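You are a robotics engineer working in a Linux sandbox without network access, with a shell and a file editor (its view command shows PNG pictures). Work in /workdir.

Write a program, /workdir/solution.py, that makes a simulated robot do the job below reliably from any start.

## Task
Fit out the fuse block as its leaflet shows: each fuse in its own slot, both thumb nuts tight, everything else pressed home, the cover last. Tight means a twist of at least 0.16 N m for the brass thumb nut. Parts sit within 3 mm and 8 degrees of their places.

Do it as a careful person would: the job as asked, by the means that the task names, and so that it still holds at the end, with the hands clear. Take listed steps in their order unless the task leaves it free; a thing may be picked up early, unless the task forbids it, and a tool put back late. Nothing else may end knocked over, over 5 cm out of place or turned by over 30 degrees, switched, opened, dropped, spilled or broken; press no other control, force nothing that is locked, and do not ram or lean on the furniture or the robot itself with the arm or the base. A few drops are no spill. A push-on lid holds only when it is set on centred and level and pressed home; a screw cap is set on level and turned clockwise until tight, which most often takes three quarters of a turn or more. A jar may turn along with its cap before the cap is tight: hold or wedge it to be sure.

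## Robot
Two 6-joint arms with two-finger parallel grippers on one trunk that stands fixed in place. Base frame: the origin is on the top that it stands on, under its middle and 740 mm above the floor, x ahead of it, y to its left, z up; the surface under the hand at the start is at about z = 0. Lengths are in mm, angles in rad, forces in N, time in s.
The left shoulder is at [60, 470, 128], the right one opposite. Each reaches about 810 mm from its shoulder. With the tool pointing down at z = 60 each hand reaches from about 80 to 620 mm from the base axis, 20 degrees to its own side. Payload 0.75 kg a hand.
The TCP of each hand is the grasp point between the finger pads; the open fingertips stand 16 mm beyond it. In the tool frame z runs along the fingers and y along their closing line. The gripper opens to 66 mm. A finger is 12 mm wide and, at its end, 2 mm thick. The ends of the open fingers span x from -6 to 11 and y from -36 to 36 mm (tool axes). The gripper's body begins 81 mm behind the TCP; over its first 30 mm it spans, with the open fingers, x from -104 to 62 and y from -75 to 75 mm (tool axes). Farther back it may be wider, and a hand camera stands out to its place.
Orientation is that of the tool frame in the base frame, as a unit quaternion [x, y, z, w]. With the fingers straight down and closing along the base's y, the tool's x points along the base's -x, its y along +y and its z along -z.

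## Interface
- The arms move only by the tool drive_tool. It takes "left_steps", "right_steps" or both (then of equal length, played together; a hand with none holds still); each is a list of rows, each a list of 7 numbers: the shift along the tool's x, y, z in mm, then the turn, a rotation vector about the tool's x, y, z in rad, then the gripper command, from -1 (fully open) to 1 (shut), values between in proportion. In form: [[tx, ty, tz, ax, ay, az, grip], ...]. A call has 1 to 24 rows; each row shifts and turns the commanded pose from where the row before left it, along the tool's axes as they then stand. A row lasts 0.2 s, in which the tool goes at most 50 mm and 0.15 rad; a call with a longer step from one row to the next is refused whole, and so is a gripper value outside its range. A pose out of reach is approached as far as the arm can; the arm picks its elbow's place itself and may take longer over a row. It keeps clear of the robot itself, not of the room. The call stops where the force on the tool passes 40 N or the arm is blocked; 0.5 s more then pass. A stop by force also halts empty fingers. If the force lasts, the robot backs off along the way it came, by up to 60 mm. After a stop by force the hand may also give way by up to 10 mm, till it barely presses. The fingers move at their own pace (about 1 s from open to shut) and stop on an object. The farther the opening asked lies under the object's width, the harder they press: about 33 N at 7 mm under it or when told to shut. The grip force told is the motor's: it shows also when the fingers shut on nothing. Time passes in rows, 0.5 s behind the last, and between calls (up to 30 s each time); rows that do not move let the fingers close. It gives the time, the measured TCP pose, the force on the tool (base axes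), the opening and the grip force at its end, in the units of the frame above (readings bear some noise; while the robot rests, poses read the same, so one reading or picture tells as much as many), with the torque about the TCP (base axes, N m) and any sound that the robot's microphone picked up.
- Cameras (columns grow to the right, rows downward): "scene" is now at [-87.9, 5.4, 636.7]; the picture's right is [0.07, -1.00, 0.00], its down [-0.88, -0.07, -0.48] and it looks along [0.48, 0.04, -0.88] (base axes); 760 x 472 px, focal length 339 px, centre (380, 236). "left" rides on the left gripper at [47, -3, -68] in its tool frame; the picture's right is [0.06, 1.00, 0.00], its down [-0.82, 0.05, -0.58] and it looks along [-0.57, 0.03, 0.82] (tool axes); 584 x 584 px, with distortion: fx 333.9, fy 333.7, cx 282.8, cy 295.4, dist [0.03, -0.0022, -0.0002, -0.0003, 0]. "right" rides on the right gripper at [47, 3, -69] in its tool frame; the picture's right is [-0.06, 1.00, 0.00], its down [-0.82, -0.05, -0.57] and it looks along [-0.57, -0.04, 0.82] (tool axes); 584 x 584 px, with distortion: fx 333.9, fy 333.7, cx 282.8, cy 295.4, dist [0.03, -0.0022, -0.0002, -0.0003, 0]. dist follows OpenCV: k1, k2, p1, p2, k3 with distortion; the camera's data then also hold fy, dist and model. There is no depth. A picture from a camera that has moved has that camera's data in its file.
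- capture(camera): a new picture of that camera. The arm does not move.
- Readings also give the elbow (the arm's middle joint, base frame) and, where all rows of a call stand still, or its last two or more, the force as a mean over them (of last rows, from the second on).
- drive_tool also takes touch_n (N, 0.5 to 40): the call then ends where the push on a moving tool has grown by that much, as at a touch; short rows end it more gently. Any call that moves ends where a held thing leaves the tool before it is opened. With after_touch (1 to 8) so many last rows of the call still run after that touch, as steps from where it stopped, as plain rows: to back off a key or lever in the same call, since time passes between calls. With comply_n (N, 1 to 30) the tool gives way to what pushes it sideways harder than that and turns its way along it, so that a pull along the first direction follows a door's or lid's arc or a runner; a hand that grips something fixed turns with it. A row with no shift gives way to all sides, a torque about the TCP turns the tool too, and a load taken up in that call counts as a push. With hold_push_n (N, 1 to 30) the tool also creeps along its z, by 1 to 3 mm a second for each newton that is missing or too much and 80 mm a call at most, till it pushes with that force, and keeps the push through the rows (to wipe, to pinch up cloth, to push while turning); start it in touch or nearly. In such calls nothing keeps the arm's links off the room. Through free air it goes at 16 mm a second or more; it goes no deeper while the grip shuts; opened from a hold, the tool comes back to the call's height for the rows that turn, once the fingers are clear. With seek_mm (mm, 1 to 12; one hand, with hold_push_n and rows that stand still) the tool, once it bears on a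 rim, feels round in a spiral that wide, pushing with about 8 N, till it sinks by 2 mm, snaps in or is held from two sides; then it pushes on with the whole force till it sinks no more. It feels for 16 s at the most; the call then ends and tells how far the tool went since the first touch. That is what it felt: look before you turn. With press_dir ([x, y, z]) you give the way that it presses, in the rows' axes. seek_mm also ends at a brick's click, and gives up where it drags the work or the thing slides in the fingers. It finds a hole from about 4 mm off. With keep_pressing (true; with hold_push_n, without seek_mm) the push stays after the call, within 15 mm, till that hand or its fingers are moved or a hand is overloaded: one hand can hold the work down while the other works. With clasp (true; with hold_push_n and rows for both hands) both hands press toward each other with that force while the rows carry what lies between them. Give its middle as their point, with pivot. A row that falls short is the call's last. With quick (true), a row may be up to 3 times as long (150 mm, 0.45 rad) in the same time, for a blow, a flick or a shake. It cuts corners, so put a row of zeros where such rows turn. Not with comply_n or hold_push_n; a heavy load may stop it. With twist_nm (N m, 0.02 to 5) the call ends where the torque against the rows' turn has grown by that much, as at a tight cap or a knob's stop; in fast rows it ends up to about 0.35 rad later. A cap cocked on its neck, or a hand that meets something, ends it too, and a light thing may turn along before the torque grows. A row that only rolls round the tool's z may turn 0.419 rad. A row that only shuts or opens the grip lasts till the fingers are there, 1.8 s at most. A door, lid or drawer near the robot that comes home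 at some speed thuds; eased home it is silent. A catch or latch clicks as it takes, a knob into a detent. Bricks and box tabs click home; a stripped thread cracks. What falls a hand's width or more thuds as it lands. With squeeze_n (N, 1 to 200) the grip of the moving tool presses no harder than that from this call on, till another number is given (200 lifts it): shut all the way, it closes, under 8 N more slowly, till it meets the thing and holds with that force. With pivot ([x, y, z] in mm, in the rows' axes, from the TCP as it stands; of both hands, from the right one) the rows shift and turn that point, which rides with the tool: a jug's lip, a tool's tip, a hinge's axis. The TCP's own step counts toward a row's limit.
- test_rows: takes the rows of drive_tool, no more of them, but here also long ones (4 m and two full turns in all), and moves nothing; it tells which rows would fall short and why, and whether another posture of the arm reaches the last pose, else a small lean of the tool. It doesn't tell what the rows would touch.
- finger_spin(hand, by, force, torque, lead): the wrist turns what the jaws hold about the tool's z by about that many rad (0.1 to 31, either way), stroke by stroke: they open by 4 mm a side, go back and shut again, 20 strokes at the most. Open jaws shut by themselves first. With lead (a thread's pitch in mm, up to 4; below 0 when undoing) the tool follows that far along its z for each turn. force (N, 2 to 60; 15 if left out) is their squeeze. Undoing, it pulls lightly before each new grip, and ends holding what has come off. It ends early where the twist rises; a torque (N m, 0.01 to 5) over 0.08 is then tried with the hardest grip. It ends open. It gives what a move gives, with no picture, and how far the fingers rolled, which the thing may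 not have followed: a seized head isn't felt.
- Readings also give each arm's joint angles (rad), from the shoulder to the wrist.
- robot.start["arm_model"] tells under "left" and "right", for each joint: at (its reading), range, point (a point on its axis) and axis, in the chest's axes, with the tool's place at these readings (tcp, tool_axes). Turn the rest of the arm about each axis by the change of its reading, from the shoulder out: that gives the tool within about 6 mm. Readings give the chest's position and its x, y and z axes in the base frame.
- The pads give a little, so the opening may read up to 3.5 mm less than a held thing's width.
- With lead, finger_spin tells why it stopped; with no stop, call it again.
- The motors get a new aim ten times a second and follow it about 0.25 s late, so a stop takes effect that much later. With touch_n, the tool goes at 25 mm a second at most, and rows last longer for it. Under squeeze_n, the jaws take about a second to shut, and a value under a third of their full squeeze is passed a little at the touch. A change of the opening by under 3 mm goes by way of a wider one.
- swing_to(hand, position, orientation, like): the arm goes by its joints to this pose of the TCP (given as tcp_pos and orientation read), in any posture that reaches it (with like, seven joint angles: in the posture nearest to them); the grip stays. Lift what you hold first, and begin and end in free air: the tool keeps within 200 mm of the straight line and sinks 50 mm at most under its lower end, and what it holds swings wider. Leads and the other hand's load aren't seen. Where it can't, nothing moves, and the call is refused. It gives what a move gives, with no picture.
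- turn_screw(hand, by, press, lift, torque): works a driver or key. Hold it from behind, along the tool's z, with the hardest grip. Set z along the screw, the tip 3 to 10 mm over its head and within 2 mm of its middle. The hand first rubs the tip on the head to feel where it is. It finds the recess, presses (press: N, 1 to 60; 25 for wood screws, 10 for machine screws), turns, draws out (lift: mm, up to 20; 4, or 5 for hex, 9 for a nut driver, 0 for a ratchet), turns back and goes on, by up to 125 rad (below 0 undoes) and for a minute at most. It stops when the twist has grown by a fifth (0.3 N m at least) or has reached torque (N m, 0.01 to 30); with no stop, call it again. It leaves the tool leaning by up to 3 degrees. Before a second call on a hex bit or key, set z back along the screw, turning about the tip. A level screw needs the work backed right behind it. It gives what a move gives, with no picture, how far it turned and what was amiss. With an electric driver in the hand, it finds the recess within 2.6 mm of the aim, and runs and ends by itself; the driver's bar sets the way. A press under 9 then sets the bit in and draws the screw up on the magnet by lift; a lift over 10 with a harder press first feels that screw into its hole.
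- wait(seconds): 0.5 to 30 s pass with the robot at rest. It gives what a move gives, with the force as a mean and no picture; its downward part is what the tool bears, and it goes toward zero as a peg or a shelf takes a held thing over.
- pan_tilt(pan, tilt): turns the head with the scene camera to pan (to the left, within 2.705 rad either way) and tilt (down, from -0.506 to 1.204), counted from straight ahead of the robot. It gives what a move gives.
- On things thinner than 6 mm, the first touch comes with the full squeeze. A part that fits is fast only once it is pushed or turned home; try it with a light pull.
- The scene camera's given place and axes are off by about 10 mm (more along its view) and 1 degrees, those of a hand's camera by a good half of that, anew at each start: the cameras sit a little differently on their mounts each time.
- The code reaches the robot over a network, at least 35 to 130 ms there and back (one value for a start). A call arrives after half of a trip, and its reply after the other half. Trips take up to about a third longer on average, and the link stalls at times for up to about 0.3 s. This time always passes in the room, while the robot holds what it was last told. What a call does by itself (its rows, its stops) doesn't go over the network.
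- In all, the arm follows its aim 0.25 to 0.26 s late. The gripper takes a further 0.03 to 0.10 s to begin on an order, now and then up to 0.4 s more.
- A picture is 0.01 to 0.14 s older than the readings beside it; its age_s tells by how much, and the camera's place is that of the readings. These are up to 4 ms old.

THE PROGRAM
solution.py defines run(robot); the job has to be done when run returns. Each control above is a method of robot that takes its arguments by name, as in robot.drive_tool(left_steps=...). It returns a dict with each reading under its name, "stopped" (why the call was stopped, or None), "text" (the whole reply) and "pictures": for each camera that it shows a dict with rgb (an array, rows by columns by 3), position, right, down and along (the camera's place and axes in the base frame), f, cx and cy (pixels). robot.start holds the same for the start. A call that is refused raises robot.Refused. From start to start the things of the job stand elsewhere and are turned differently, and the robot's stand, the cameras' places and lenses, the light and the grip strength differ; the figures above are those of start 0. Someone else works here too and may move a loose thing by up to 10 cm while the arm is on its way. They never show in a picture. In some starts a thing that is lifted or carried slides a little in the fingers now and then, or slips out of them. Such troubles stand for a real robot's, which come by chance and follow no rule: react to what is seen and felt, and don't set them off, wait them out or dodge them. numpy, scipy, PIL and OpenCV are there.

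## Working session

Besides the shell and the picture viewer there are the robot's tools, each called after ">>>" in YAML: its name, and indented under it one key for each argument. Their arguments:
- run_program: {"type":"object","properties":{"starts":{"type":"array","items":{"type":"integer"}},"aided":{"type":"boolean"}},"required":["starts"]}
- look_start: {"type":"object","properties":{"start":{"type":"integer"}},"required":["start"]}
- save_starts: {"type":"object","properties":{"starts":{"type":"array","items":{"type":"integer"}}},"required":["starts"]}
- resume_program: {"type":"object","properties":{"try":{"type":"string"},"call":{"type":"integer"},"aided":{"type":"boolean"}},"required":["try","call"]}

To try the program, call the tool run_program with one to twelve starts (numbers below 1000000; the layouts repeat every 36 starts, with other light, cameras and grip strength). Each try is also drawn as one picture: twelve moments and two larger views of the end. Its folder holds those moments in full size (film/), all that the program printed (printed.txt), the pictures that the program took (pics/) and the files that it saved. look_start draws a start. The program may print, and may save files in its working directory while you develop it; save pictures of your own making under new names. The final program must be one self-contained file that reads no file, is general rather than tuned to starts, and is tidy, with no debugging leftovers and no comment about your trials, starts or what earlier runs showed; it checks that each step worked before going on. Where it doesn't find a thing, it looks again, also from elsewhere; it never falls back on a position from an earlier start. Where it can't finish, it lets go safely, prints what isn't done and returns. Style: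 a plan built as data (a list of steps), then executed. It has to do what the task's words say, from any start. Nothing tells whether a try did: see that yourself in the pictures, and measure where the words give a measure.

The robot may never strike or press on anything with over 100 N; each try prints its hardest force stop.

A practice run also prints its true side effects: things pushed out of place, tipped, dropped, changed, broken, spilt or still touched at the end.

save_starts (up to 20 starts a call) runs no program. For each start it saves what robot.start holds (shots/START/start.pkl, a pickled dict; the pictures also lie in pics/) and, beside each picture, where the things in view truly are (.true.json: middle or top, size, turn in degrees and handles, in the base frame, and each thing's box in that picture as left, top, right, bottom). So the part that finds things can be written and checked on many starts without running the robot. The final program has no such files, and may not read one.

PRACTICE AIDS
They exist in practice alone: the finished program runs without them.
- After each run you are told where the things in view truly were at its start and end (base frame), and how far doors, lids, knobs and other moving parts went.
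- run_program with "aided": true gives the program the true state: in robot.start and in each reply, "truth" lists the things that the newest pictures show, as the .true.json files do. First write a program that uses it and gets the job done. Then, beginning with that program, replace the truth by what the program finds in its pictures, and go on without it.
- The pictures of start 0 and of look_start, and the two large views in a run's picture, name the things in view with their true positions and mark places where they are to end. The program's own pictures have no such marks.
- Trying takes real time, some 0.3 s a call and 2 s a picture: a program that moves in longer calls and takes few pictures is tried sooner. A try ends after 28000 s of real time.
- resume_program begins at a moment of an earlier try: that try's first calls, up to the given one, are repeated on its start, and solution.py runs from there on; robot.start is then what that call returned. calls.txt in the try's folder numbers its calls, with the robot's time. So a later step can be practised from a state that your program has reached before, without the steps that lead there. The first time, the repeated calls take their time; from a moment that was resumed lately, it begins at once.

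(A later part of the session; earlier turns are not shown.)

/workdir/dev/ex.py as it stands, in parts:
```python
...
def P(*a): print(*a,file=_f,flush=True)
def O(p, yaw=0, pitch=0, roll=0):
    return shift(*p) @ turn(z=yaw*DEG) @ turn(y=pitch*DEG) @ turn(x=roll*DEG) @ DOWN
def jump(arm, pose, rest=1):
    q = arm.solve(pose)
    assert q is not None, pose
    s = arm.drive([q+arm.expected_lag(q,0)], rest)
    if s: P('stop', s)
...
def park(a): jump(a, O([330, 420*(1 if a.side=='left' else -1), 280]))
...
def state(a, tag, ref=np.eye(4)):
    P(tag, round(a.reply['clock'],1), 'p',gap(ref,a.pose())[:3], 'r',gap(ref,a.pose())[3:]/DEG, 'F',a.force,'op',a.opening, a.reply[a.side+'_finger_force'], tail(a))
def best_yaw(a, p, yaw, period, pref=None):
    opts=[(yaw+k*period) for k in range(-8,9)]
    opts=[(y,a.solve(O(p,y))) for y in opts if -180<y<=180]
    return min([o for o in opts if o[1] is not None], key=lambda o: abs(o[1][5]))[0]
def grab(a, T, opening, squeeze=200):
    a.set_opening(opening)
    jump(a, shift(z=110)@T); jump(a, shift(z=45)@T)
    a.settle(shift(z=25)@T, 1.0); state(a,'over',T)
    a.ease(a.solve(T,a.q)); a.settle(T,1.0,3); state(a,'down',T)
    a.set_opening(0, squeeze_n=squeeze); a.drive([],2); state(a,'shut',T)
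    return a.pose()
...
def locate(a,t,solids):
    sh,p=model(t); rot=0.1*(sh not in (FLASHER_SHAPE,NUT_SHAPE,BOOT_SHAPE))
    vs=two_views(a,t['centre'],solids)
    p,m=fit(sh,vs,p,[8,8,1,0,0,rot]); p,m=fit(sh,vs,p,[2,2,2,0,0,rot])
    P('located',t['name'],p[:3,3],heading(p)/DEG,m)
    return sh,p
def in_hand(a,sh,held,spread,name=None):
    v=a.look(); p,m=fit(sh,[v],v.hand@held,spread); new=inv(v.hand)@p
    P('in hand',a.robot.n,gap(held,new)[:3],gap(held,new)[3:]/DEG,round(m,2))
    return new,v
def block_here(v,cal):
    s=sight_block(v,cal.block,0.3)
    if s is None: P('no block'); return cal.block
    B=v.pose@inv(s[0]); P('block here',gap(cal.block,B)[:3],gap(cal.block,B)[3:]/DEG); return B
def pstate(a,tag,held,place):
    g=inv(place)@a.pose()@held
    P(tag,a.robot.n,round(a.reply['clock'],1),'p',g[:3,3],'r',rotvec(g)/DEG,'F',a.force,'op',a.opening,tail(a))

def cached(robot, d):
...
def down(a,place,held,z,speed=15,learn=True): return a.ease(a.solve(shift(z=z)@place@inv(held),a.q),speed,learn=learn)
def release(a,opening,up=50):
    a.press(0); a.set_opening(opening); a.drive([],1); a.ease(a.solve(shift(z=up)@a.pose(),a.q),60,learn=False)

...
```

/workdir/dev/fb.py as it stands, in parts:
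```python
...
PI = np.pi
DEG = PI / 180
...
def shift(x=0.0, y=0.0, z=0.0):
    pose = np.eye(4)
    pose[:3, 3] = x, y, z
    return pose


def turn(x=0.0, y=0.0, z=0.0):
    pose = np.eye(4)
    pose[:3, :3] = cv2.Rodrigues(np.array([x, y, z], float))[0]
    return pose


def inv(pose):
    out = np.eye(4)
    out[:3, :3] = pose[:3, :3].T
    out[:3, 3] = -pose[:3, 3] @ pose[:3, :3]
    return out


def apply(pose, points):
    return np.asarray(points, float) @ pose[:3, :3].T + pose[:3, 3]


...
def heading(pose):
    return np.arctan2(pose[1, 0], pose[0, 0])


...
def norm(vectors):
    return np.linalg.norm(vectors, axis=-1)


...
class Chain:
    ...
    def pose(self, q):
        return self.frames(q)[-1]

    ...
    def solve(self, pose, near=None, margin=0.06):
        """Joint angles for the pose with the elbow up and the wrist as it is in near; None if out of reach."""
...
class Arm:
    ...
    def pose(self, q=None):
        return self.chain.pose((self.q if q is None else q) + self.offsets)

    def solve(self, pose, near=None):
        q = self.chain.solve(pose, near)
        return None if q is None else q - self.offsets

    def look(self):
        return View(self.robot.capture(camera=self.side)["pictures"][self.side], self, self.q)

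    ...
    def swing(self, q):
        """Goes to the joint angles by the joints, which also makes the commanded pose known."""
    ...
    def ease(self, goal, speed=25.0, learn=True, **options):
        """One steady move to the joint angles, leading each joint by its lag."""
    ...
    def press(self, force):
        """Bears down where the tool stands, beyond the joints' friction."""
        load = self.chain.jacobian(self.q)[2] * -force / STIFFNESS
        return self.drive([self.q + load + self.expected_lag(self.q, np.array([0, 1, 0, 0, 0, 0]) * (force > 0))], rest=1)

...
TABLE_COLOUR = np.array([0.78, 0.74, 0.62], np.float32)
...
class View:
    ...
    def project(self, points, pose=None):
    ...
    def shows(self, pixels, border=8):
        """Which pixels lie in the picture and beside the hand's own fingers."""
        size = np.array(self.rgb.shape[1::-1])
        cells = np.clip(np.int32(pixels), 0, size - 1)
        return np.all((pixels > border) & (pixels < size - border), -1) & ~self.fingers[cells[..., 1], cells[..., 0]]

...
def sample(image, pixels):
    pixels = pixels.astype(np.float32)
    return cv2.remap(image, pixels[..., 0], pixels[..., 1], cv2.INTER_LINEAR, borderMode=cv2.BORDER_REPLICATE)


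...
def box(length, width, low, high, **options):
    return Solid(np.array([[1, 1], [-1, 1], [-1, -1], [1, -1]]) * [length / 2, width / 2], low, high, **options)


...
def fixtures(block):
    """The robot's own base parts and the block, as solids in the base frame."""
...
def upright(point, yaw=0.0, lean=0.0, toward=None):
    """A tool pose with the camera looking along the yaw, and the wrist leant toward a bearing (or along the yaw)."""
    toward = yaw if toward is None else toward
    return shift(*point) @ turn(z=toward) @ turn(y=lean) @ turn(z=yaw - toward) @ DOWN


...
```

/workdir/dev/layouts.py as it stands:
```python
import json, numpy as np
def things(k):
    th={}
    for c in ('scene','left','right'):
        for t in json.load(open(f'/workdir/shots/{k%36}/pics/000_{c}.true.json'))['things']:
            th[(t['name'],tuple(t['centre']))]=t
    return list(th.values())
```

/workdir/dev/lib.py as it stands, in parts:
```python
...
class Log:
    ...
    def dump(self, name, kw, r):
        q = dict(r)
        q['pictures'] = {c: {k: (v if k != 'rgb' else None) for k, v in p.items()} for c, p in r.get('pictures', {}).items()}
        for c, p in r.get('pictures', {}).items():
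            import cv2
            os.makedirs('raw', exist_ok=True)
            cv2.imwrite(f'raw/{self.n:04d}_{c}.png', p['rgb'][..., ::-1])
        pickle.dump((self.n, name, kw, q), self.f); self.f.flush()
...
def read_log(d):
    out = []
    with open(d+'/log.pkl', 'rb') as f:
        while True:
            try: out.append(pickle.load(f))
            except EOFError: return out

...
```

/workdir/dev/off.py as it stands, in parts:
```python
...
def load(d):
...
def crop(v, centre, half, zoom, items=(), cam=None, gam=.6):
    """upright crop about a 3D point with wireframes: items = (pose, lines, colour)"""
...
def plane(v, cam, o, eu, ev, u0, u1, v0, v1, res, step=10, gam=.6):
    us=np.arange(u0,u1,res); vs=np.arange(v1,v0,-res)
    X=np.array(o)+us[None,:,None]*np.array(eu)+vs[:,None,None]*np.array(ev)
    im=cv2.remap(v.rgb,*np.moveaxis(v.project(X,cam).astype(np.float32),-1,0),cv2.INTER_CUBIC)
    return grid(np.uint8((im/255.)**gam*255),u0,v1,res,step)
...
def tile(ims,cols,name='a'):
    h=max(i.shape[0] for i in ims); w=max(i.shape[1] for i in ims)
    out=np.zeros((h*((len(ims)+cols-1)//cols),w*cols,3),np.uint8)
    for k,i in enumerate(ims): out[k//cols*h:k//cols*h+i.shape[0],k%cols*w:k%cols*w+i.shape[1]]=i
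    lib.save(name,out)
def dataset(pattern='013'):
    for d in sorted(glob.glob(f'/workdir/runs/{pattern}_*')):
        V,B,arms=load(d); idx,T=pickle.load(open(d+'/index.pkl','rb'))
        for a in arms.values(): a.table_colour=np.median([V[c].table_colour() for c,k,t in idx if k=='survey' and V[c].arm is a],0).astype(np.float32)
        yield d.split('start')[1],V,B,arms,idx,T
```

```bash
cd /workdir; cat > solution.py <<'E'
import sys; sys.path.insert(0, '/workdir/dev')
from ex import *
def run(robot):
    rb, L, R, cal = cached(robot,'018_start0'); a=L; B=cal.block
    solids=fixtures(B)+[box(197,117,0,95,at=shift(385,-120)@turn(z=78*DEG))]
    sh,p=locate(a,dict(name='flasher',centre=(329,73,22),yaw=0),solids)
    T=O(np.r_[p[:2,3],38.0],0)@shift(-3.2)
    grab(a,T,46)
    held=inv(a.pose())@p; held[1,3]=0
    jump(a,shift(z=200)@a.pose()); in_hand(a,sh,held,[1,1,0,0,0,0])
    T=upright((300,100,270),-110*DEG,-60*DEG); jump(a,T,3)
    tip=apply(a.pose()@held,[0,0,5])
    for el,daz,up in ((20,0,25),(5,0,25),(10,20,25)):
        a2=(70+daz)*DEG; d=np.array([np.cos(a2)*np.cos(el*DEG),np.sin(a2)*np.cos(el*DEG),np.sin(el*DEG)])
        W=upright((0,0,0),a2,-(el+55-up)*DEG); W=shift(*(tip-d*120-(W@R.mount)[:3,3]))@W
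        jump(R,W,3); R.look(); P('watch',rb.n)
    pickle.dump((held,a.pose()),open('held.pkl','wb'))
    park(R)
    jump(a,O([300,300,260]))
    a=R
    sh,p=locate(a,dict(name='cover',centre=(385,-120,48),yaw=78),solids)
    yaw=best_yaw(a,p[:3,3]+[0,0,90],heading(p)/DEG,180)
    T=O(np.r_[p[:2,3],91.0],yaw)@shift(-3.2)
    grab(a,T,34)
    held=inv(a.pose())@p; held[1,3]=0
    a.ease(a.solve(shift(z=110)@T,a.q),60,learn=False); state(a,'up',T)
    in_hand(a,sh,held,[1,1,1,.02,.02,.02])
    opts=[B@shift(0,0,-26)@turn(z=k*PI/2) for k in (1,-1)]
    opts=[(a.solve(s@inv(held)),s) for s in opts]; P([o[0] for o in opts])
    place=min([o for o in opts if o[0] is not None],key=lambda o:abs(o[0][5]))[1]
    jump(a,shift(z=100)@place@inv(held),3); a.swing(a.solve(shift(z=80)@place@inv(held),a.q)); pstate(a,'over',held,place)
    held2,v=in_hand(a,sh,held,[1,1,1,.02,.02,.02]); block_here(v,cal)
    down(a,place,held,40); pstate(a,'40',held,place)
    held2,v=in_hand(a,sh,held,[1,1,1,.02,.02,.02]); block_here(v,cal)
    down(a,place,held,30,10); pstate(a,'30',held,place)
    down(a,place,held,20,10,False); pstate(a,'20',held,place); a.look()
    down(a,place,held,10,10,False); pstate(a,'10',held,place)
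    down(a,place,held,0,10,False); pstate(a,'0',held,place); a.look()
    a.press(10); pstate(a,'p10',held,place)
    a.press(20); pstate(a,'p20',held,place)
    a.press(30); pstate(a,'p30',held,place); a.look()
    release(a,34,60); a.look()
E
echo ok
```

```text
ok
```

>>> run_program:
  starts: [0]

```text
start 0: the program ran to its end; ended at 99 s after 62 calls; force stops 0; side effects: fb flasher is still touched; picture: runs/024_start0/film.png
truly, at the start (base frame, mm): main fuse strip middle [224.0, -387.0, 7.0], turned 156.0 degrees; orange fuse middle [356.0, 230.0, 3.0], turned 151.0 degrees; red fuse middle [162.0, 361.0, 3.0], turned -107.0 degrees; blue fuse middle [213.0, 140.0, 8.0], turned -90.0 degrees; yellow fuse middle [333.0, 156.0, 3.0], turned 33.0 degrees; white fuse middle [105.0, -23.0, 3.0], turned -91.0 degrees; green fuse middle [273.0, 469.0, 3.0], turned 39.0 degrees; black relay middle [128.0, 239.0, 18.0], turned 149.0 degrees; black relay middle [126.0, 151.0, 18.0], turned -24.0 degrees; silver flasher can middle [334.0, 73.0, 22.0], turned 156.0 degrees; brass thumb nut middle [63.0, -55.0, 7.0], turned 157.0 degrees; red stud boot middle [286.0, -296.0, 7.0], turned 138.0 degrees; brass thumb nut middle [201.0, -244.0, 7.0], turned -157.0 degrees; red stud boot middle [203.0, -182.0, 7.0], turned -49.0 degrees; clear cover middle [391.0, -120.0, 48.0], turned 78.0 degrees; fuse rest middle [270.0, 305.0, 7.0], turned -90.0 degrees
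truly, at the end (base frame, mm): main fuse strip middle [224.0, -387.0, 7.0], turned 156.0 degrees; orange fuse middle [356.0, 230.0, 3.0], turned 151.0 degrees; red fuse middle [162.0, 361.0, 3.0], turned -107.0 degrees; blue fuse middle [213.0, 140.0, 8.0], turned -90.0 degrees; yellow fuse middle [333.0, 156.0, 3.0], turned 33.0 degrees; white fuse middle [105.0, -23.0, 3.0], turned -91.0 degrees; green fuse middle [273.0, 469.0, 3.0], turned 39.0 degrees; black relay middle [128.0, 239.0, 18.0], turned 149.0 degrees; black relay middle [126.0, 151.0, 18.0], turned -24.0 degrees; silver flasher can middle [303.0, 298.0, 248.0], turned 155.0 degrees; brass thumb nut middle [63.0, -55.0, 7.0], turned 157.0 degrees; red stud boot middle [286.0, -296.0, 7.0], turned 138.0 degrees; brass thumb nut middle [201.0, -244.0, 7.0], turned -157.0 degrees; red stud boot middle [203.0, -182.0, 7.0], turned -49.0 degrees; clear cover middle [245.0, 5.0, 62.0], turned 90.0 degrees; fuse rest middle [270.0, 305.0, 7.0], turned -90.0 degrees
```

```bash
cd /workdir; cat runs/024_start0/out.txt; grep -n capture runs/024_start0/calls.txt | cut -c1-60 | tr '\n' ' '
```

```text
located flasher [326.34  72.36  -1.14] 0.0 0.41180582392130893
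over 20.7 p [-0.2  -0.62 26.36] r [-0.04 -0.06  0.03] F [ 1.7 -3.4 -0.3] op 46.0 0.0 []
down 23.7 p [-0.47  0.34 -1.18] r [0.19 0.02 0.09] F [-2.1  2.2 -0.2] op 46.0 0.1 []
shut 25.7 p [ 0.58 -0.06 -0.89] r [ 0.19 -0.06 -0.09] F [-1.7  1.7 -0.5] op 27.9 32.8 []
in hand 17 [-0.87  0.22  0.  ] [-0. -0. -0.] 0.47
watch 20
watch 22
watch 24
located cover [ 383.54 -118.19   -0.38] 78.24562094651736 0.7127819113315033
over 64.9 p [ 0.77 -0.17 25.11] r [ 0.06 -0.23  0.04] F [-1.  -1.6 -1. ] op 33.8 0.0 []
down 68.9 p [ 0.56  0.07 -0.46] r [-0.04 -0.11  0.08] F [-0.5 -1.4  0.2] op 33.8 0.1 []
shut 71.2 p [-0.37 -0.68 -1.54] r [-0.38  0.26  0.08] F [-2.2 -1.7  0.8] op 13.2 32.9 []
up 74.0 p [  1.12   1.02 109.3 ] r [-0.28  0.15  0.02] F [ 0.6  0.7 -1.5] op 13.2 33.0 []
in hand 42 [ 0.67  1.05 -0.35] [-0.71  0.48 -0.32] 0.67
[array([ 1.2 ,  0.58,  1.13,  0.01,  1.42, -0.4 ]), array([1.2 , 0.55, 1.18, 0.01, 1.38, 2.74])]
over 44 77.3 p [ 1.43 -0.78 79.41] r [-0.07  0.02  0.14] F [ 0.8  3.8 -0.3] op 13.2 []
in hand 45 [ 0.79 -1.42 -0.46] [ 0.86  0.54 -0.08] 0.55
block here [0.24 0.38 0.17] [-0.12 -0.08  0.15]
40 46 81.1 p [-1.06  0.12 39.8 ] r [-0.04  0.19  0.1 ] F [ 1.4  3.7 -0.9] op 13.2 []
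in hand 47 [ 0.84 -0.89 -0.51] [ 0.55  0.57 -0.18] 0.56
block here [0.18 0.14 0.03] [ 0.03 -0.32  0.09]
30 48 83.3 p [-0.7   0.15 29.07] r [-0.03  0.02  0.11] F [ 0.8  0.5 -0.1] op 13.2 []
20 49 85.3 p [ 0.31 -0.25 21.33] r [-0.04  0.1   0.13] F [-0.8 -0.8  1.4] op 13.2 []
10 51 87.6 p [-0.15  0.11 11.82] r [0.   0.07 0.03] F [ 1.3  0.8 -0.8] op 13.2 []
0 52 89.8 p [-0.02  0.04  0.89] r [-0.06  0.02  0.02] F [-0.2  0.2  0.8] op 13.2 []
p10 54 91.0 p [-0.12  0.04  0.7 ] r [-0.12  0.08  0.14] F [-0.5 -1.9  8.6] op 13.2 []
p20 55 92.0 p [-1.1   0.57 -0.73] r [0.08 0.42 0.13] F [-1.2 -2.  18.8] op 13.2 ['heard: snap']
p30 56 93.0 p [-1.01  0.37 -0.82] r [-0.03  0.44  0.15] F [ 0.3  2.1 32.1] op 13.2 []
4:4 6.7 s capture 6:6 10.5 s capture 17:17 27.6 s capture 20:20 36.4 s capture 22:22 38.1 s capture 24:24 40.1 s capture 28:28 51.2 s capture 30:30 55.0 s capture 42:42 74.1 s capture 45:45 77.4 s capture 47:47 81.2 s capture 50:50 85.4 s capture 53:53 90.0 s capture 57:57 93.1 s capture 62:62 98.5 s capture 
```

```bash
cd /workdir/dev; cat > c3.py <<'E'
from off import *
V,B,arms=load('/workdir/runs/024_start0')
held,T=pickle.load(open('/workdir/runs/024_start0/held.pkl','rb'))
p=T@held
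ims=[crop(V[n],apply(p,[0,0,8]),70,3,gam=.6) for n in (20,22,24)]+[cv2.resize(V[n].rgb[::-1,::-1],(420,420)) for n in (17,47,62)]
tile(ims,3)
E
python3 c3.py
```

```text
(no output)
```

View /workdir/view/a.png

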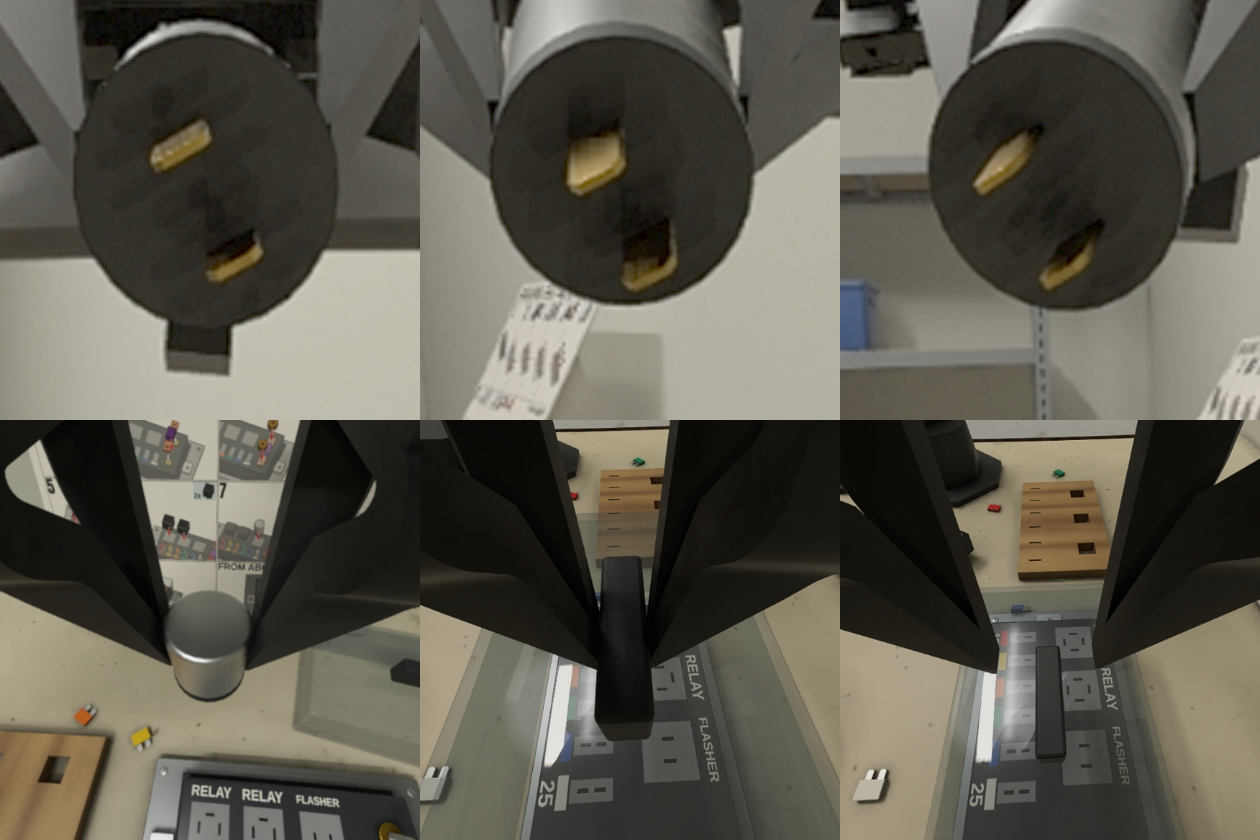

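```bash
cd /workdir
ls runs/020_start0; cd dev; python3 - <<'E'
from layouts import things
import numpy as np, collections
ys=collections.defaultdict(list)
for k in range(36):
    th=things(k)
    s=''
    for t in th:
        n=t['name']; c=t['centre']
        ys[n.split()[-1] if 'fuse' not in n.split()[-1] else 'fuse'].append(c[:2]+[t['yaw']])
        if n.endswith('fuse') and (abs(c[2]-3)>0.6 or t['tilt']!=90): s+=f" {n.split()[0]} {c} yaw {t['yaw']} tilt {t['tilt']} z {t['foot_top_z']};"
        elif not n.endswith('fuse') and (t['tilt']!=0 or t['foot_top_z'][0]!=0): s+=f" !!{n} {c} {t['tilt']} {t['foot_top_z']}"
    if s or len(th)!=16: print(k,len(th),s)
for n,v in ys.items():
    v=np.array(v); print(n,len(v),v.min(0),v.max(0), 'y<0: %.2f'%(v[:,1]<0).mean())
E
```

```text
cal.pkl
calls.txt
film
film.png
log.pkl
out.txt
pics
printed.txt
raw
solution.py
0 16  blue [213.0, 140.0, 8.0] yaw -90.0 tilt 90 z [0.0, 16.0];
5 16  green [254.0, -162.0, 11.0] yaw 78.0 tilt 90 z [8.0, 14.0];
7 16  orange [207.0, 21.0, 11.0] yaw -92.0 tilt 90 z [8.0, 14.0]; yellow [339.0, 11.0, 10.0] yaw -174.0 tilt 180 z [0.0, 20.0];
8 14 
9 15 
13 16  white [233.0, -73.0, 18.0] yaw -168.0 tilt 0 z [8.0, 28.0];
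14 16  yellow [207.0, 138.0, 10.0] yaw -14.0 tilt 180 z [0.0, 20.0];
16 16  white [164.0, -192.0, 7.0] yaw -1.0 tilt 89 z [0.0, 14.0];
17 16  blue [323.0, -64.0, 6.0] yaw -169.0 tilt 113 z [0.0, 13.0];
19 15 
21 16  red [209.0, 239.0, 8.0] yaw -90.0 tilt 63 z [-3.0, 20.0]; green [165.0, 194.0, 7.0] yaw 0.0 tilt 71 z [-2.0, 15.0];
22 14 
24 16  red [168.0, -9.0, 7.0] yaw -3.0 tilt 115 z [0.0, 13.0];
27 16  green [361.0, 11.0, 18.0] yaw 57.0 tilt 0 z [8.0, 28.0];
28 14 
30 16  white [234.0, -23.0, 18.0] yaw 178.0 tilt 15 z [7.0, 28.0];
31 16  white [265.0, 75.0, 11.0] yaw -149.0 tilt 90 z [8.0, 14.0];
32 12 
34 16  yellow [170.0, 91.0, 9.0] yaw 0.0 tilt 90 z [0.0, 18.0];
strip 35 [  22. -415. -172.] [468. 104. 171.] y<0: 0.91
fuse 201 [  31. -207. -177.] [530. 544. 178.] y<0: 0.14
relay 71 [  12. -143. -175.] [478. 559. 174.] y<0: 0.08
can 34 [   3. -126. -164.] [488. 419. 177.] y<0: 0.21
nut 67 [  58. -497. -174.] [514.  40. 175.] y<0: 0.96
boot 69 [  73. -513. -180.] [597.   8. 179.] y<0: 0.99
cover 36 [  50. -455. -167.] [627. -93. 176.] y<0: 1.00
rest 35 [220. 205. -90.] [320. 355. -90.] y<0: 0.00
leaflet 16 [524.  27. -94.] [634. 221. -85.] y<0: 0.00
```

```bash
cd /workdir; sed -n 1,200p runs/020_start0/out.txt | cut -c1-170 | head -30; grep -c . runs/020_start0/calls.txt; cd dev; python3 - <<'E'
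import lib
for d in ('019_start0','020_start0'):
    log=lib.read_log('/workdir/runs/'+d)
    for n,name,kw,r in log[1:14]:
        k={a:(b if 'steps' not in a else (len(b),[round(x,2) for x in b[0]])) for a,b in kw.items() if a not in('position','orientation','like')}
        print(d[:3],n,name,k,r.get('stopped'))
E
```

```text
centre 14 341.9 p [-0.84 -0.76 21.59] r [166.16  69.06  -0.27] F [0.3 2.6 0.3] op 29.0 ['stops so far: 1, the hardest at 47 N']
[ 1.09  0.41  1.55  0.01  1.17 -2.87]
0 17 346.7 [-1.15  0.86 21.45] 136.0 22.6 8.5 [-0.02, 0.01, 0.05] 14.18034083826214 []
1 21 354.5 [-2.36  1.53 21.84] 139.9 22.8 7.5 [0.04, -0.04, -0.11] 0.0 ['stopped in row 8 (right hand): the torque grew by the amount asked; the commanded pose is now the
shut 8 30 367.9 [ 0.56  0.37 25.2 ] -134.8 22.7 8.7 [-0.08, -0.02, 0.07] 10.600994458671575 []
0 31 368.9 [ 0.57  0.36 25.2 ] -134.9 22.7 7.8 [0.03, -0.07, 0.05] 24.240482856115797 []
1 32 369.9 [ 0.87  0.57 25.39] -136.1 22.7 8.4 [-0.02, -0.02, 0.1] 18.061280832323057 []
2 33 370.9 [ 0.96  0.66 25.39] -136.9 22.6 8.9 [0.03, -0.01, 0.1] 19.44949366716875 []
3 34 371.9 [ 1.05  0.76 25.38] -137.6 22.6 8.3 [-0.1, -0.03, 0.12] 21.69648898957721 []
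4 35 373.0 [ 1.15  0.87 25.38] -138.5 22.6 8.8 [-0.07, 0.04, 0.12] 22.04614306863606 []
5 36 374.0 [ 1.27  0.89 25.39] -139.3 22.7 8.9 [-0.07, -0.01, 0.08] 21.971733556059192 []
6 37 375.0 [ 2.25  1.48 25.37] -145.1 23.0 9.0 [-0.05, -0.01, 0.1] 20.14485538648003 []
7 38 376.0 [ 3.43  1.4  25.47] -150.9 22.4 7.1 [0.08, -0.05, 0.08] 20.87852166317683 []
shut 15 42 381.8 [-0.05 -0.36 24.65] -134.9 22.4 12.6 [-0.03, -0.01, 0.04] 6.225518677005493 []
0 43 382.8 [-0.06 -0.36 24.65] -135.2 22.4 12.8 [-0.05, 0.01, 0.15] 14.623135597818582 []
1 44 383.8 [-0.03 -0.34 24.66] -136.1 22.4 12.5 [-0.05, 0.0, 0.16] 14.443671494904997 []
2 45 384.8 [-0.06 -0.36 24.65] -136.7 22.4 12.4 [-0.01, 0.06, 0.12] 17.340674874669393 []
3 46 385.8 [-0.14 -0.36 24.64] -137.9 22.4 12.3 [0.01, 0.05, 0.16] 11.641318330320782 []
4 47 387.1 [-0.14 -0.44 24.64] -138.5 22.4 12.0 [0.03, 0.02, 0.11] 16.91345208909345 []
5 48 388.1 [-0.23 -0.44 24.64] -139.4 22.4 12.7 [0.02, 0.01, 0.12] 14.38801421828595 []
6 49 389.1 [-1.03 -1.15 24.66] -144.9 22.9 13.1 [0.03, 0.0, 0.1] 20.604159320676274 []
7 50 390.1 [-1.53 -1.29 24.77] -150.8 22.7 14.8 [-0.02, 0.01, 0.12] 15.474965356065518 []
shut 25 59 401.1 [-0.07 -0.47 21.96] -134.6 22.0 22.7 [0.03, -0.04, -0.03] 6.998576664558165 []
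0 60 402.1 [-0.06 -0.47 21.96] -134.9 22.0 22.6 [0.06, -0.05, 0.11] 18.109862188443238 []
1 61 403.1 [-0.04 -0.47 21.96] -135.7 22.0 22.3 [0.05, -0.11, 0.14] 17.838314516363862 []
2 62 404.2 [-0.14 -0.47 21.96] -136.4 22.0 22.5 [0.04, -0.03, 0.18] 19.530213542927832 []
3 63 405.2 [-0.05 -0.46 21.96] -137.4 21.9 21.9 [0.11, 0.05, 0.2] 17.79546467137738 []
4 64 406.2 [-0.05 -0.37 21.96] -138.2 21.9 22.7 [0.13, 0.12, 0.17] 18.104626121151934 []
5 65 407.2 [-0.05 -0.37 21.96] -138.8 21.9 22.5 [0.11, 0.12, 0.18] 21.811322995432647 []
6 66 408.2 [ 0.06 -0.25 21.98] -144.5 21.9 22.3 [0.12, 0.06, 0.25] 22.25608804439183 []
281
019 1 swing_to {'hand': 'right'} None
019 2 drive_tool {'right_steps': (1, [0.0, 0.0, 0.0, 0.0, 0.0, 0.0, 0.09])} None
019 3 drive_tool {'right_steps': (1, [0.0, 0.0, 0.0, 0.0, 0.0, 0.0, 0.09])} None
019 4 drive_tool {'right_steps': (4, [-2.17, 0.67, 2.9, 0.0, 0.0, 0.0, 0.09])} None
019 5 drive_tool {'right_steps': (3, [2.25, -4.01, 3.76, 0.01, 0.0, 0.0, 0.09])} None
019 6 drive_tool {'right_steps': (2, [0, 0, 0, 0, 0, -0.38, 0.09])} None
019 7 drive_tool {'right_steps': (1, [0.0, 0.0, 0.0, 0.0, 0.0, 0.0, 1.0])} None
019 8 drive_tool {'right_steps': (8, [0, 0, 0, 0, 0, 0.19, 1.0]), 'twist_nm': 0.2} None
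019 9 capture {'camera': 'right'} None
019 10 drive_tool {'right_steps': (1, [0.0, 0.0, 0.0, 0.0, 0.0, 0.0, 0.12])} None
019 11 drive_tool {'right_steps': (4, [0, 0, 0, 0, 0, -0.38, 0.12])} None
019 12 drive_tool {'right_steps': (1, [0.0, 0.0, 0.0, 0.0, 0.0, 0.0, 1.0])} None
019 13 drive_tool {'right_steps': (8, [0, 0, 0, 0, 0, 0.19, 1.0]), 'twist_nm': 0.2} None
020 1 swing_to {'hand': 'right'} None
020 2 swing_to {'hand': 'right'} None
020 3 drive_tool {'right_steps': (7, [-1.27, -0.0, 9.2, -0.0, -0.02, 0.0, 0.12])} None
020 4 drive_tool {'right_steps': (2, [2.08, -0.29, -2.85, 0.0, 0.01, 0.0, 0.12])} None
020 5 drive_tool {'right_steps': (2, [1.96, 1.59, -11.29, 0.01, 0.02, 0.0, 0.12])} None
020 6 drive_tool {'right_steps': (2, [-0.89, 0.33, 5.57, -0.0, -0.01, -0.0, 0.12])} None
020 7 drive_tool {'right_steps': (2, [-0.56, 0.46, 4.28, -0.0, -0.01, -0.0, 0.12])} None
020 8 drive_tool {'right_steps': (2, [1.29, 0.05, -6.23, 0.0, 0.01, -0.0, 0.12])} None
020 9 drive_tool {'right_steps': (4, [-1.87, 0.72, 7.76, -0.01, -0.01, -0.0, 0.12])} None
020 10 drive_tool {'right_steps': (2, [4.27, -1.55, -5.3, 0.01, 0.02, -0.0, 0.12])} None
020 11 drive_tool {'right_steps': (2, [-2.44, 0.25, -7.06, 0.0, 0.01, -0.0, 0.12])} None
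020 12 drive_tool {'right_steps': (2, [-0.33, -0.24, 5.22, -0.0, -0.01, -0.0, 0.12])} None
020 13 drive_tool {'right_steps': (2, [4.49, -1.53, -4.19, 0.0, 0.01, -0.0, 0.12])} None
```

```bash
cd /workdir; for r in 018 019 020 021; do echo "== $r"; cat runs/${r}_start0/solution.py | sed -n 3,80p; done; cut -c1-150 runs/021_start0/out.txt | head -40
```

```text
== 018
def run(robot):
    rb, L, R, cal = setup(robot)
    solids=fixtures(cal.block); a=R
    sh,p=locate(a,find(robot,'strip'),solids)
    yaw=best_yaw(a,p[:3,3]+[0,0,20],heading(p)/DEG,180)
    grab(a,O(np.r_[p[:2,3],20],yaw)@shift(-3.2),40)
    held=inv(O([0,0,20])@shift(-3.2))
    place=cal.block@shift(0,STUD_Y,WASHER_TOP)
    carry(a,place,held,45)
    held,v=in_hand(a,sh,held,[1.5,0,0.3,0,0.02,0]); block_here(v,cal)
    down(a,place,held,31); pstate(a,'hover',held,place); a.look()
    down(a,place,held,24,10,False); pstate(a,'on',held,place)
    a.drive([],2,hold_push_n=10,seek_mm=4); pstate(a,'seek',held,place); a.look()
    if (inv(place)@a.pose()@held)[2,3]>2: down(a,place,held,-1,15,False); pstate(a,'lower',held,place)
    a.press(8); pstate(a,'press',held,place)
    release(a,35,70); a.look()
    sh,p=locate(a,find(robot,'nut',1),solids)
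    grab(a,O(np.r_[p[:2,3],21],45),45)
    held=inv(O([0,0,21]))
    place=cal.block@shift(STUD_XS[0],STUD_Y,WASHER_TOP+1.6)
    carry(a,place,held,45)
    held,v=in_hand(a,sh,held,[1.5,0,0.3,0,0.0,0]); block_here(v,cal)
    down(a,place,held,30); pstate(a,'hover',held,place); a.look()
    down(a,place,held,23,10,False); pstate(a,'on',held,place)
    a.drive([],2,hold_push_n=6,seek_mm=4); pstate(a,'seek',held,place); a.look()
    a.read(rb.finger_spin(hand='right',by=6.3,force=15,torque=0.2,lead=1.0)); pstate(a,'spin',held,place); a.look()
== 019
def run(robot):
    rb, L, R, cal = resumed(robot,'018_start0'); a=R; a.grip=1.0
    place=cal.block@shift(STUD_XS[0],STUD_Y,WASHER_TOP+1.6)
    a.swing(a.q); pstate(a,'sync',np.eye(4),place)
    a.set_opening(30); a.drive([],1)
    a.settle(place@O([0,0,24.5]),0.5); pstate(a,'centre',np.eye(4),place)
    q0=a.q+a.lag
    def roll(by,**o):
        n=int(np.ceil(abs(by)/0.4)) if not o else int(np.ceil(abs(by)/0.2))
        r=rb.drive_tool(right_steps=[[0,0,0,0,0,by/n,a.grip]]*n,**o); aim=a.q+a.lag; aim[5]+=by*a.chain.sense; a.read(r); a.lag=aim-a.q
        if r['stopped']: a.lag=np.zeros(6)
        return r['stopped']
    roll(-0.75)
    for k in range(26):
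        a.set_opening(0)
        s=roll(1.5,twist_nm=0.2)
        P(k,rb.n,round(a.reply['clock'],1),apply(inv(place),a.pose()[:3,3]),heading(a.pose()@DOWN)/DEG,a.opening,a.reply['right_torque'],a.lag*1000,tail(a)[1:])
        if k%4==0 or s: a.look()
        if s: break
        a.set_opening(29); roll(-1.5)
== 020
def run(robot):
    rb, L, R, cal = resumed(robot,'018_start0'); a=R; a.grip=1-58/66
    place=cal.block@shift(STUD_XS[0],STUD_Y,WASHER_TOP+1.6)
    a.swing(a.solve(shift(z=45)@a.pose(),a.q))
    a.swing(a.solve(place@O([0,0,60],180+45)))
    a.settle(place@O([0,0,35],225),0.7); a.settle(place@O([0,0,23.5],225),0.7);pstate(a,'centre',np.eye(4),place); P(a.q)
    a.look()
    def roll(by,step=.4,rest=0,**o):
        n=int(np.ceil(abs(by)/step))
        r=rb.drive_tool(right_steps=[[0,0,0,0,0,by/n,a.grip]]*n+[[0]*6+[a.grip]]*rest,**o); aim=a.q+a.lag; aim[5]+=by*a.chain.sense; a.read(r); a.lag=aim-a.q
        if r['stopped']: a.lag=np.zeros(6)
        return r['stopped']
    def note(k): P(k,rb.n,round(a.reply['clock'],1),apply(inv(place),a.pose()[:3,3]),round(heading(a.pose()@DOWN)/DEG,1),a.opening,a.reply['right_finger_force'],a.reply['right_torque'],a.lag[5]*1000,tail(a)[1:])
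    for k in range(12):
        a.set_opening(0,squeeze_n=8); h=a.q[5]
        s=roll(1.57,.2,twist_nm=0.1); note(k)
        if s: break
        a.set_opening(29); roll(-1.57)
    a.look()
    for sq in (8,15,25,200):
        a.set_opening(29); a.settle(place@O([0,0,23.5],225),0.7)
        a.set_opening(0,squeeze_n=sq); note('shut %d'%sq)
        for k in range(8):
            roll(0.015 if k<6 else 0.1,rest=1); note(k)
        a.look()
== 021
def run(robot):
    rb, L, R, cal = resumed(robot,'018_start0'); a=R; a.grip=1
    place=cal.block@shift(STUD_XS[0],STUD_Y,WASHER_TOP+1.6); solids=fixtures(cal.block)
    def roll(by,step=.4,rest=0,**o):
        n=int(np.ceil(abs(by)/step))
        r=rb.drive_tool(right_steps=[[0,0,0,0,0,by/n,a.grip]]*n+[[0]*6+[a.grip]]*rest,**o); aim=a.q+a.lag; aim[5]+=by*a.chain.sense; a.read(r); a.lag=aim-a.q
        if r['stopped']: a.lag=np.zeros(6)
        return r['stopped']
    def note(k): P(k,rb.n,round(a.reply['clock'],1),apply(inv(place),a.pose()[:3,3]),round(heading(a.pose()@DOWN)/DEG,1),a.opening,a.reply['right_torque'][2],round(a.lag[5]*1000),tail(a)[1:])
    for k in range(12):
        roll(0.1,rest=1); note(k)
    a.set_opening(29); a.swing(a.solve(shift(z=45)@a.pose(),a.q))
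    t=dict(name='red stud boot',centre=[203,-182,7],yaw=0)
    sh,p=locate(a,t,solids)
    grab(a,O(np.r_[p[:2,3],21],45)@shift(-3.2),40)
    held=inv(O([0,0,21])@shift(-3.2))
    place=cal.block@shift(STUD_XS[0],STUD_Y,WASHER_TOP+1.6+13)
    carry(a,place,held,35)
    held,v=in_hand(a,sh,held,[1.5,0,0.3,0,0.0,0]); block_here(v,cal)
    down(a,place,held,16); pstate(a,'hover',held,place); a.look()
    down(a,place,held,9,10,False); pstate(a,'on',held,place)
    down(a,place,held,5,10,False); pstate(a,'on',held,place)
    for f in (5,10,15,20,25):
        a.press(f); pstate(a,'press',held,place)
    a.look()
    release(a,30,40); a.look()
0 1 425.9 [ 0.73 -0.04 23.24] -156.2 21.9 0.39 -7 []
1 2 426.9 [ 1.44  0.2  23.44] -161.4 22.1 0.33 4 []
2 3 427.9 [ 2.82  0.19 23.33] -167.9 22.0 0.16 -10 []
3 4 428.9 [ 3.72 -0.02 23.43] -173.3 21.7 0.27 -1 []
4 5 429.9 [ 5.   -0.2  23.32] -179.5 21.6 0.27 -6 []
5 6 430.9 [ 5.81 -0.93 23.24] 175.0 21.3 0.32 0 []
6 7 431.9 [ 5.92 -1.46 23.25] 169.8 21.2 0.47 7 []
7 8 432.9 [ 6.12 -1.97 23.34] 163.4 20.8 0.15 -1 []
8 9 434.0 [ 7.12 -3.15 23.28] 157.1 19.5 0.2 -9 []
9 10 435.0 [ 7.83 -4.27 23.38] 151.6 18.7 0.33 -5 []
10 11 436.0 [ 8.13 -5.38 23.29] 145.5 17.0 0.09 -9 []
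11 12 437.0 [ 8.25 -6.75 23.12] 140.0 16.2 0.17 -2 []
located red stud boot [ 196.37 -182.39    0.29] 0.0 0.6661446704516928
over 454.3 p [-0.63  0.19 25.55] r [ 0.29 -0.14  0.04] F [0.2 0.1 0.1] op 40.0 0.0 ['stops so far: 1, the hardest at 47 N']
down 458.4 p [-0.77 -0.55 -0.33] r [-0.21  0.37 -0.05] F [ 0.2  1.2 -1.3] op 40.0 0.1 ['stops so far: 1, the hardest at 47 N']
shut 460.6 p [-0.57 -0.56 -0.25] r [0.14 0.19 0.06] F [-0.4  1.6 -0.3] op 14.0 33.6 ['stops so far: 1, the hardest at 47 N']
in hand 31 [-0.08  0.    0.44] [0. 0. 0.] 0.4
block here [ 0.55 -0.05  0.07] [0.05 0.05 0.07]
hover 32 467.9 p [-1.52  0.78 15.78] r [ 0.12 -0.05  0.07] F [-0.3 -0.5 -0.6] op 14.0 ['stops so far: 1, the hardest at 47 N']
on 34 469.9 p [ 0.77 -0.78  9.7 ] r [ 0.09 -0.06 -0.15] F [-0.7  0.7  2.2] op 14.0 ['stops so far: 1, the hardest at 47 N']
on 35 471.4 p [-0.43 -0.05  4.51] r [-0.04  0.16  0.09] F [-0.2 -0.5  0.3] op 14.0 ['stops so far: 1, the hardest at 47 N']
press 36 472.4 p [-0.54 -0.79  2.16] r [-0.41  0.28  0.1 ] F [-0.7 -0.1  2.3] op 14.0 ['stops so far: 1, the hardest at 47 N']
press 37 473.4 p [-0.02 -0.03  1.05] r [-0.3   0.16  0.19] F [0.1 2.4 9.8] op 14.0 ['heard: snap', 'stops so far: 1, the hardest at 47 N']
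press 38 474.4 p [-0.06 -0.08  0.96] r [-0.38  0.23  0.18] F [-0.4 -1.  16.4] op 14.0 ['stops so far: 1, the hardest at 47 N']
press 39 475.4 p [-0.16 -0.08  0.86] r [-0.39  0.24  0.19] F [-0.2  0.3 22.4] op 14.0 ['stops so far: 1, the hardest at 47 N']
press 40 476.4 p [-0.1  -0.12  0.75] r [-0.47  0.14  0.21] F [-1.4 -0.9 23.9] op 14.0 ['stops so far: 1, the hardest at 47 N']
```

```bash
cd /workdir/dev; cat > c4.py <<'E'
from off import *
ims=[];odd=[]
for s,V,B,arms,idx,T in dataset():
    v=V[min(V)]
    ims.append(plane(v,None,B[:3,3],-B[:3,1],B[:3,0],-100,100,-60,0,0.5,1000))
    for t in T:
        if t['name'].endswith('fuse') and (abs(t['centre'][2]-3)>0.6 or t['tilt']!=90):
            for c,k,u in idx:
                if k=='close' and u==t:
                    im=crop(V[c],t['centre'],50,2.1,gam=.7); cv2.putText(im,s+' '+t['name'],(2,12),0,.45,(255,0,0)); odd.append(im)
        if 'leaflet' in t['name']: print(s,t)
tile(ims,3,'b'); tile(odd,6)
E
python3 c4.py; python3 -c "
from layouts import things
for k in range(36):
    for t in things(k):
        if 'leaflet' in t['name']: print(k,t['centre'],t['size'],t['yaw'],t['tilt'],t['foot_top_z'])
"
```

```text
0 {'name': 'leaflet', 'centre': [584.0, 85.0, 133.0], 'size': [420.0, 193.0, 265.0], 'yaw': -90.0, 'tilt': 0, 'foot_top_z': [0.0, 265.0]}
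13 {'name': 'leaflet', 'centre': [622.0, 82.0, 133.0], 'size': [420.0, 193.0, 265.0], 'yaw': -87.0, 'tilt': 0, 'foot_top_z': [0.0, 265.0]}
14 {'name': 'leaflet', 'centre': [608.0, 143.0, 133.0], 'size': [420.0, 193.0, 265.0], 'yaw': -90.0, 'tilt': 0, 'foot_top_z': [0.0, 265.0]}
17 {'name': 'leaflet', 'centre': [584.0, -15.0, 133.0], 'size': [420.0, 193.0, 265.0], 'yaw': -90.0, 'tilt': 0, 'foot_top_z': [0.0, 265.0]}
18 {'name': 'leaflet', 'centre': [609.0, 207.0, 133.0], 'size': [420.0, 193.0, 265.0], 'yaw': -87.0, 'tilt': 0, 'foot_top_z': [0.0, 265.0]}
21 {'name': 'leaflet', 'centre': [568.0, 162.0, 133.0], 'size': [420.0, 193.0, 265.0], 'yaw': -91.0, 'tilt': 0, 'foot_top_z': [0.0, 265.0]}
24 {'name': 'leaflet', 'centre': [558.0, 27.0, 133.0], 'size': [420.0, 193.0, 265.0], 'yaw': -88.0, 'tilt': 0, 'foot_top_z': [0.0, 265.0]}
30 {'name': 'leaflet', 'centre': [630.0, 35.0, 133.0], 'size': [420.0, 193.0, 265.0], 'yaw': -89.0, 'tilt': 0, 'foot_top_z': [0.0, 265.0]}
34 {'name': 'leaflet', 'centre': [516.0, 160.0, 133.0], 'size': [420.0, 193.0, 265.0], 'yaw': -88.0, 'tilt': 0, 'foot_top_z': [0.0, 265.0]}
7 {'name': 'leaflet', 'centre': [584.0, -15.0, 133.0], 'size': [420.0, 193.0, 265.0], 'yaw': -90.0, 'tilt': 0, 'foot_top_z': [0.0, 265.0]}
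3 [524.0, 121.0, 133.0] [420.0, 193.0, 265.0] -90.0 0 [0.0, 265.0]
4 [605.0, 221.0, 133.0] [420.0, 193.0, 265.0] -89.0 0 [0.0, 265.0]
5 [600.0, 53.0, 133.0] [420.0, 193.0, 265.0] -86.0 0 [0.0, 265.0]
9 [622.0, 118.0, 133.0] [420.0, 193.0, 265.0] -93.0 0 [0.0, 265.0]
12 [612.0, 178.0, 133.0] [420.0, 193.0, 265.0] -89.0 0 [0.0, 265.0]
13 [622.0, 82.0, 133.0] [420.0, 193.0, 265.0] -87.0 0 [0.0, 265.0]
19 [612.0, 53.0, 133.0] [420.0, 193.0, 265.0] -94.0 0 [0.0, 265.0]
21 [568.0, 162.0, 133.0] [420.0, 193.0, 265.0] -91.0 0 [0.0, 265.0]
22 [618.0, 142.0, 133.0] [420.0, 193.0, 265.0] -89.0 0 [0.0, 265.0]
23 [624.0, 171.0, 133.0] [420.0, 193.0, 265.0] -90.0 0 [0.0, 265.0]
24 [558.0, 27.0, 133.0] [420.0, 193.0, 265.0] -88.0 0 [0.0, 265.0]
26 [620.0, 47.0, 133.0] [420.0, 193.0, 265.0] -88.0 0 [0.0, 265.0]
27 [634.0, 85.0, 133.0] [420.0, 193.0, 265.0] -90.0 0 [0.0, 265.0]
28 [625.0, 128.0, 133.0] [420.0, 193.0, 265.0] -89.0 0 [0.0, 265.0]
30 [630.0, 35.0, 133.0] [420.0, 193.0, 265.0] -89.0 0 [0.0, 265.0]
32 [607.0, 31.0, 133.0] [420.0, 193.0, 265.0] -85.0 0 [0.0, 265.0]
```

View /workdir/view/a.png

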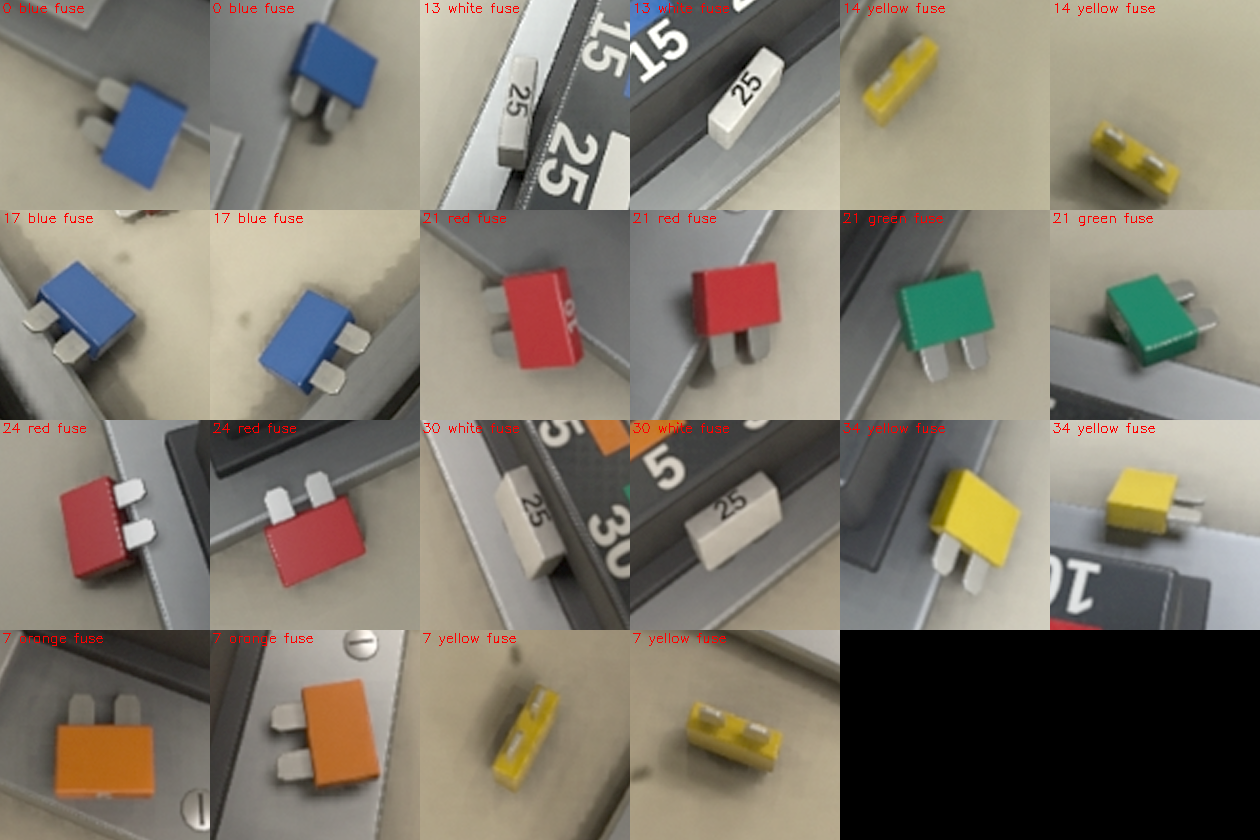

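View /workdir/view/b.png

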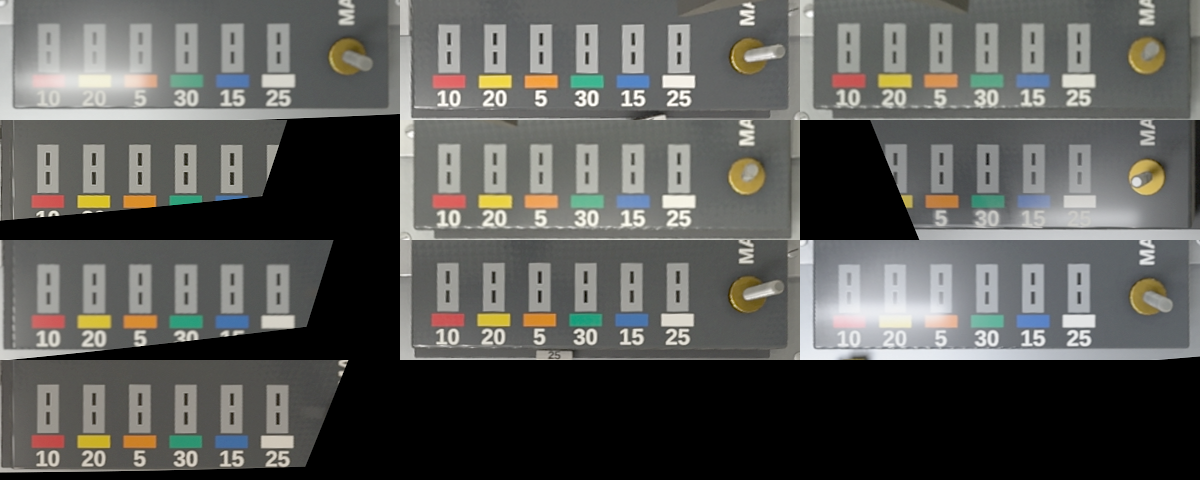

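```bash
cd /workdir; cp -r src src_old; cp dev/fb.py dev/fb_old.py
cd dev; cat > c5.py <<'E'
from off import *
# ortho mosaics of the survey
ims=[]
for s,V,B,arms,idx,T in dataset():
    if s not in ('17','30'): continue
    xs=np.arange(760,-80,-2.); ys=np.arange(720,-720,-2.)
    X=np.stack(np.broadcast_arrays(xs[:,None],ys[None],0.),-1)
    st=[]
    for c,k,t in idx:
        if k!='survey': continue
        v=V[c]; px=v.project(X); ok=v.shows(px)&(norm(X-v.pose[:3,3])<2.2*v.pose[2,3])
        im=sample(v.rgb,px).astype(np.float32)*TABLE_COLOUR/v.arm.table_colour*255; im[~ok]=np.nan; st.append(im)
    st=np.array(st); n=np.isfinite(st[...,0]).sum(0)
    ims+= [np.uint8(np.clip(np.nan_to_num(np.nanmedian(st,0)),0,255)), cv2.applyColorMap(np.uint8(n*40),cv2.COLORMAP_JET)[...,::-1]]
tile(ims,2)
E
python3 c5.py 2>/dev/null
```

```text
(no output)
```

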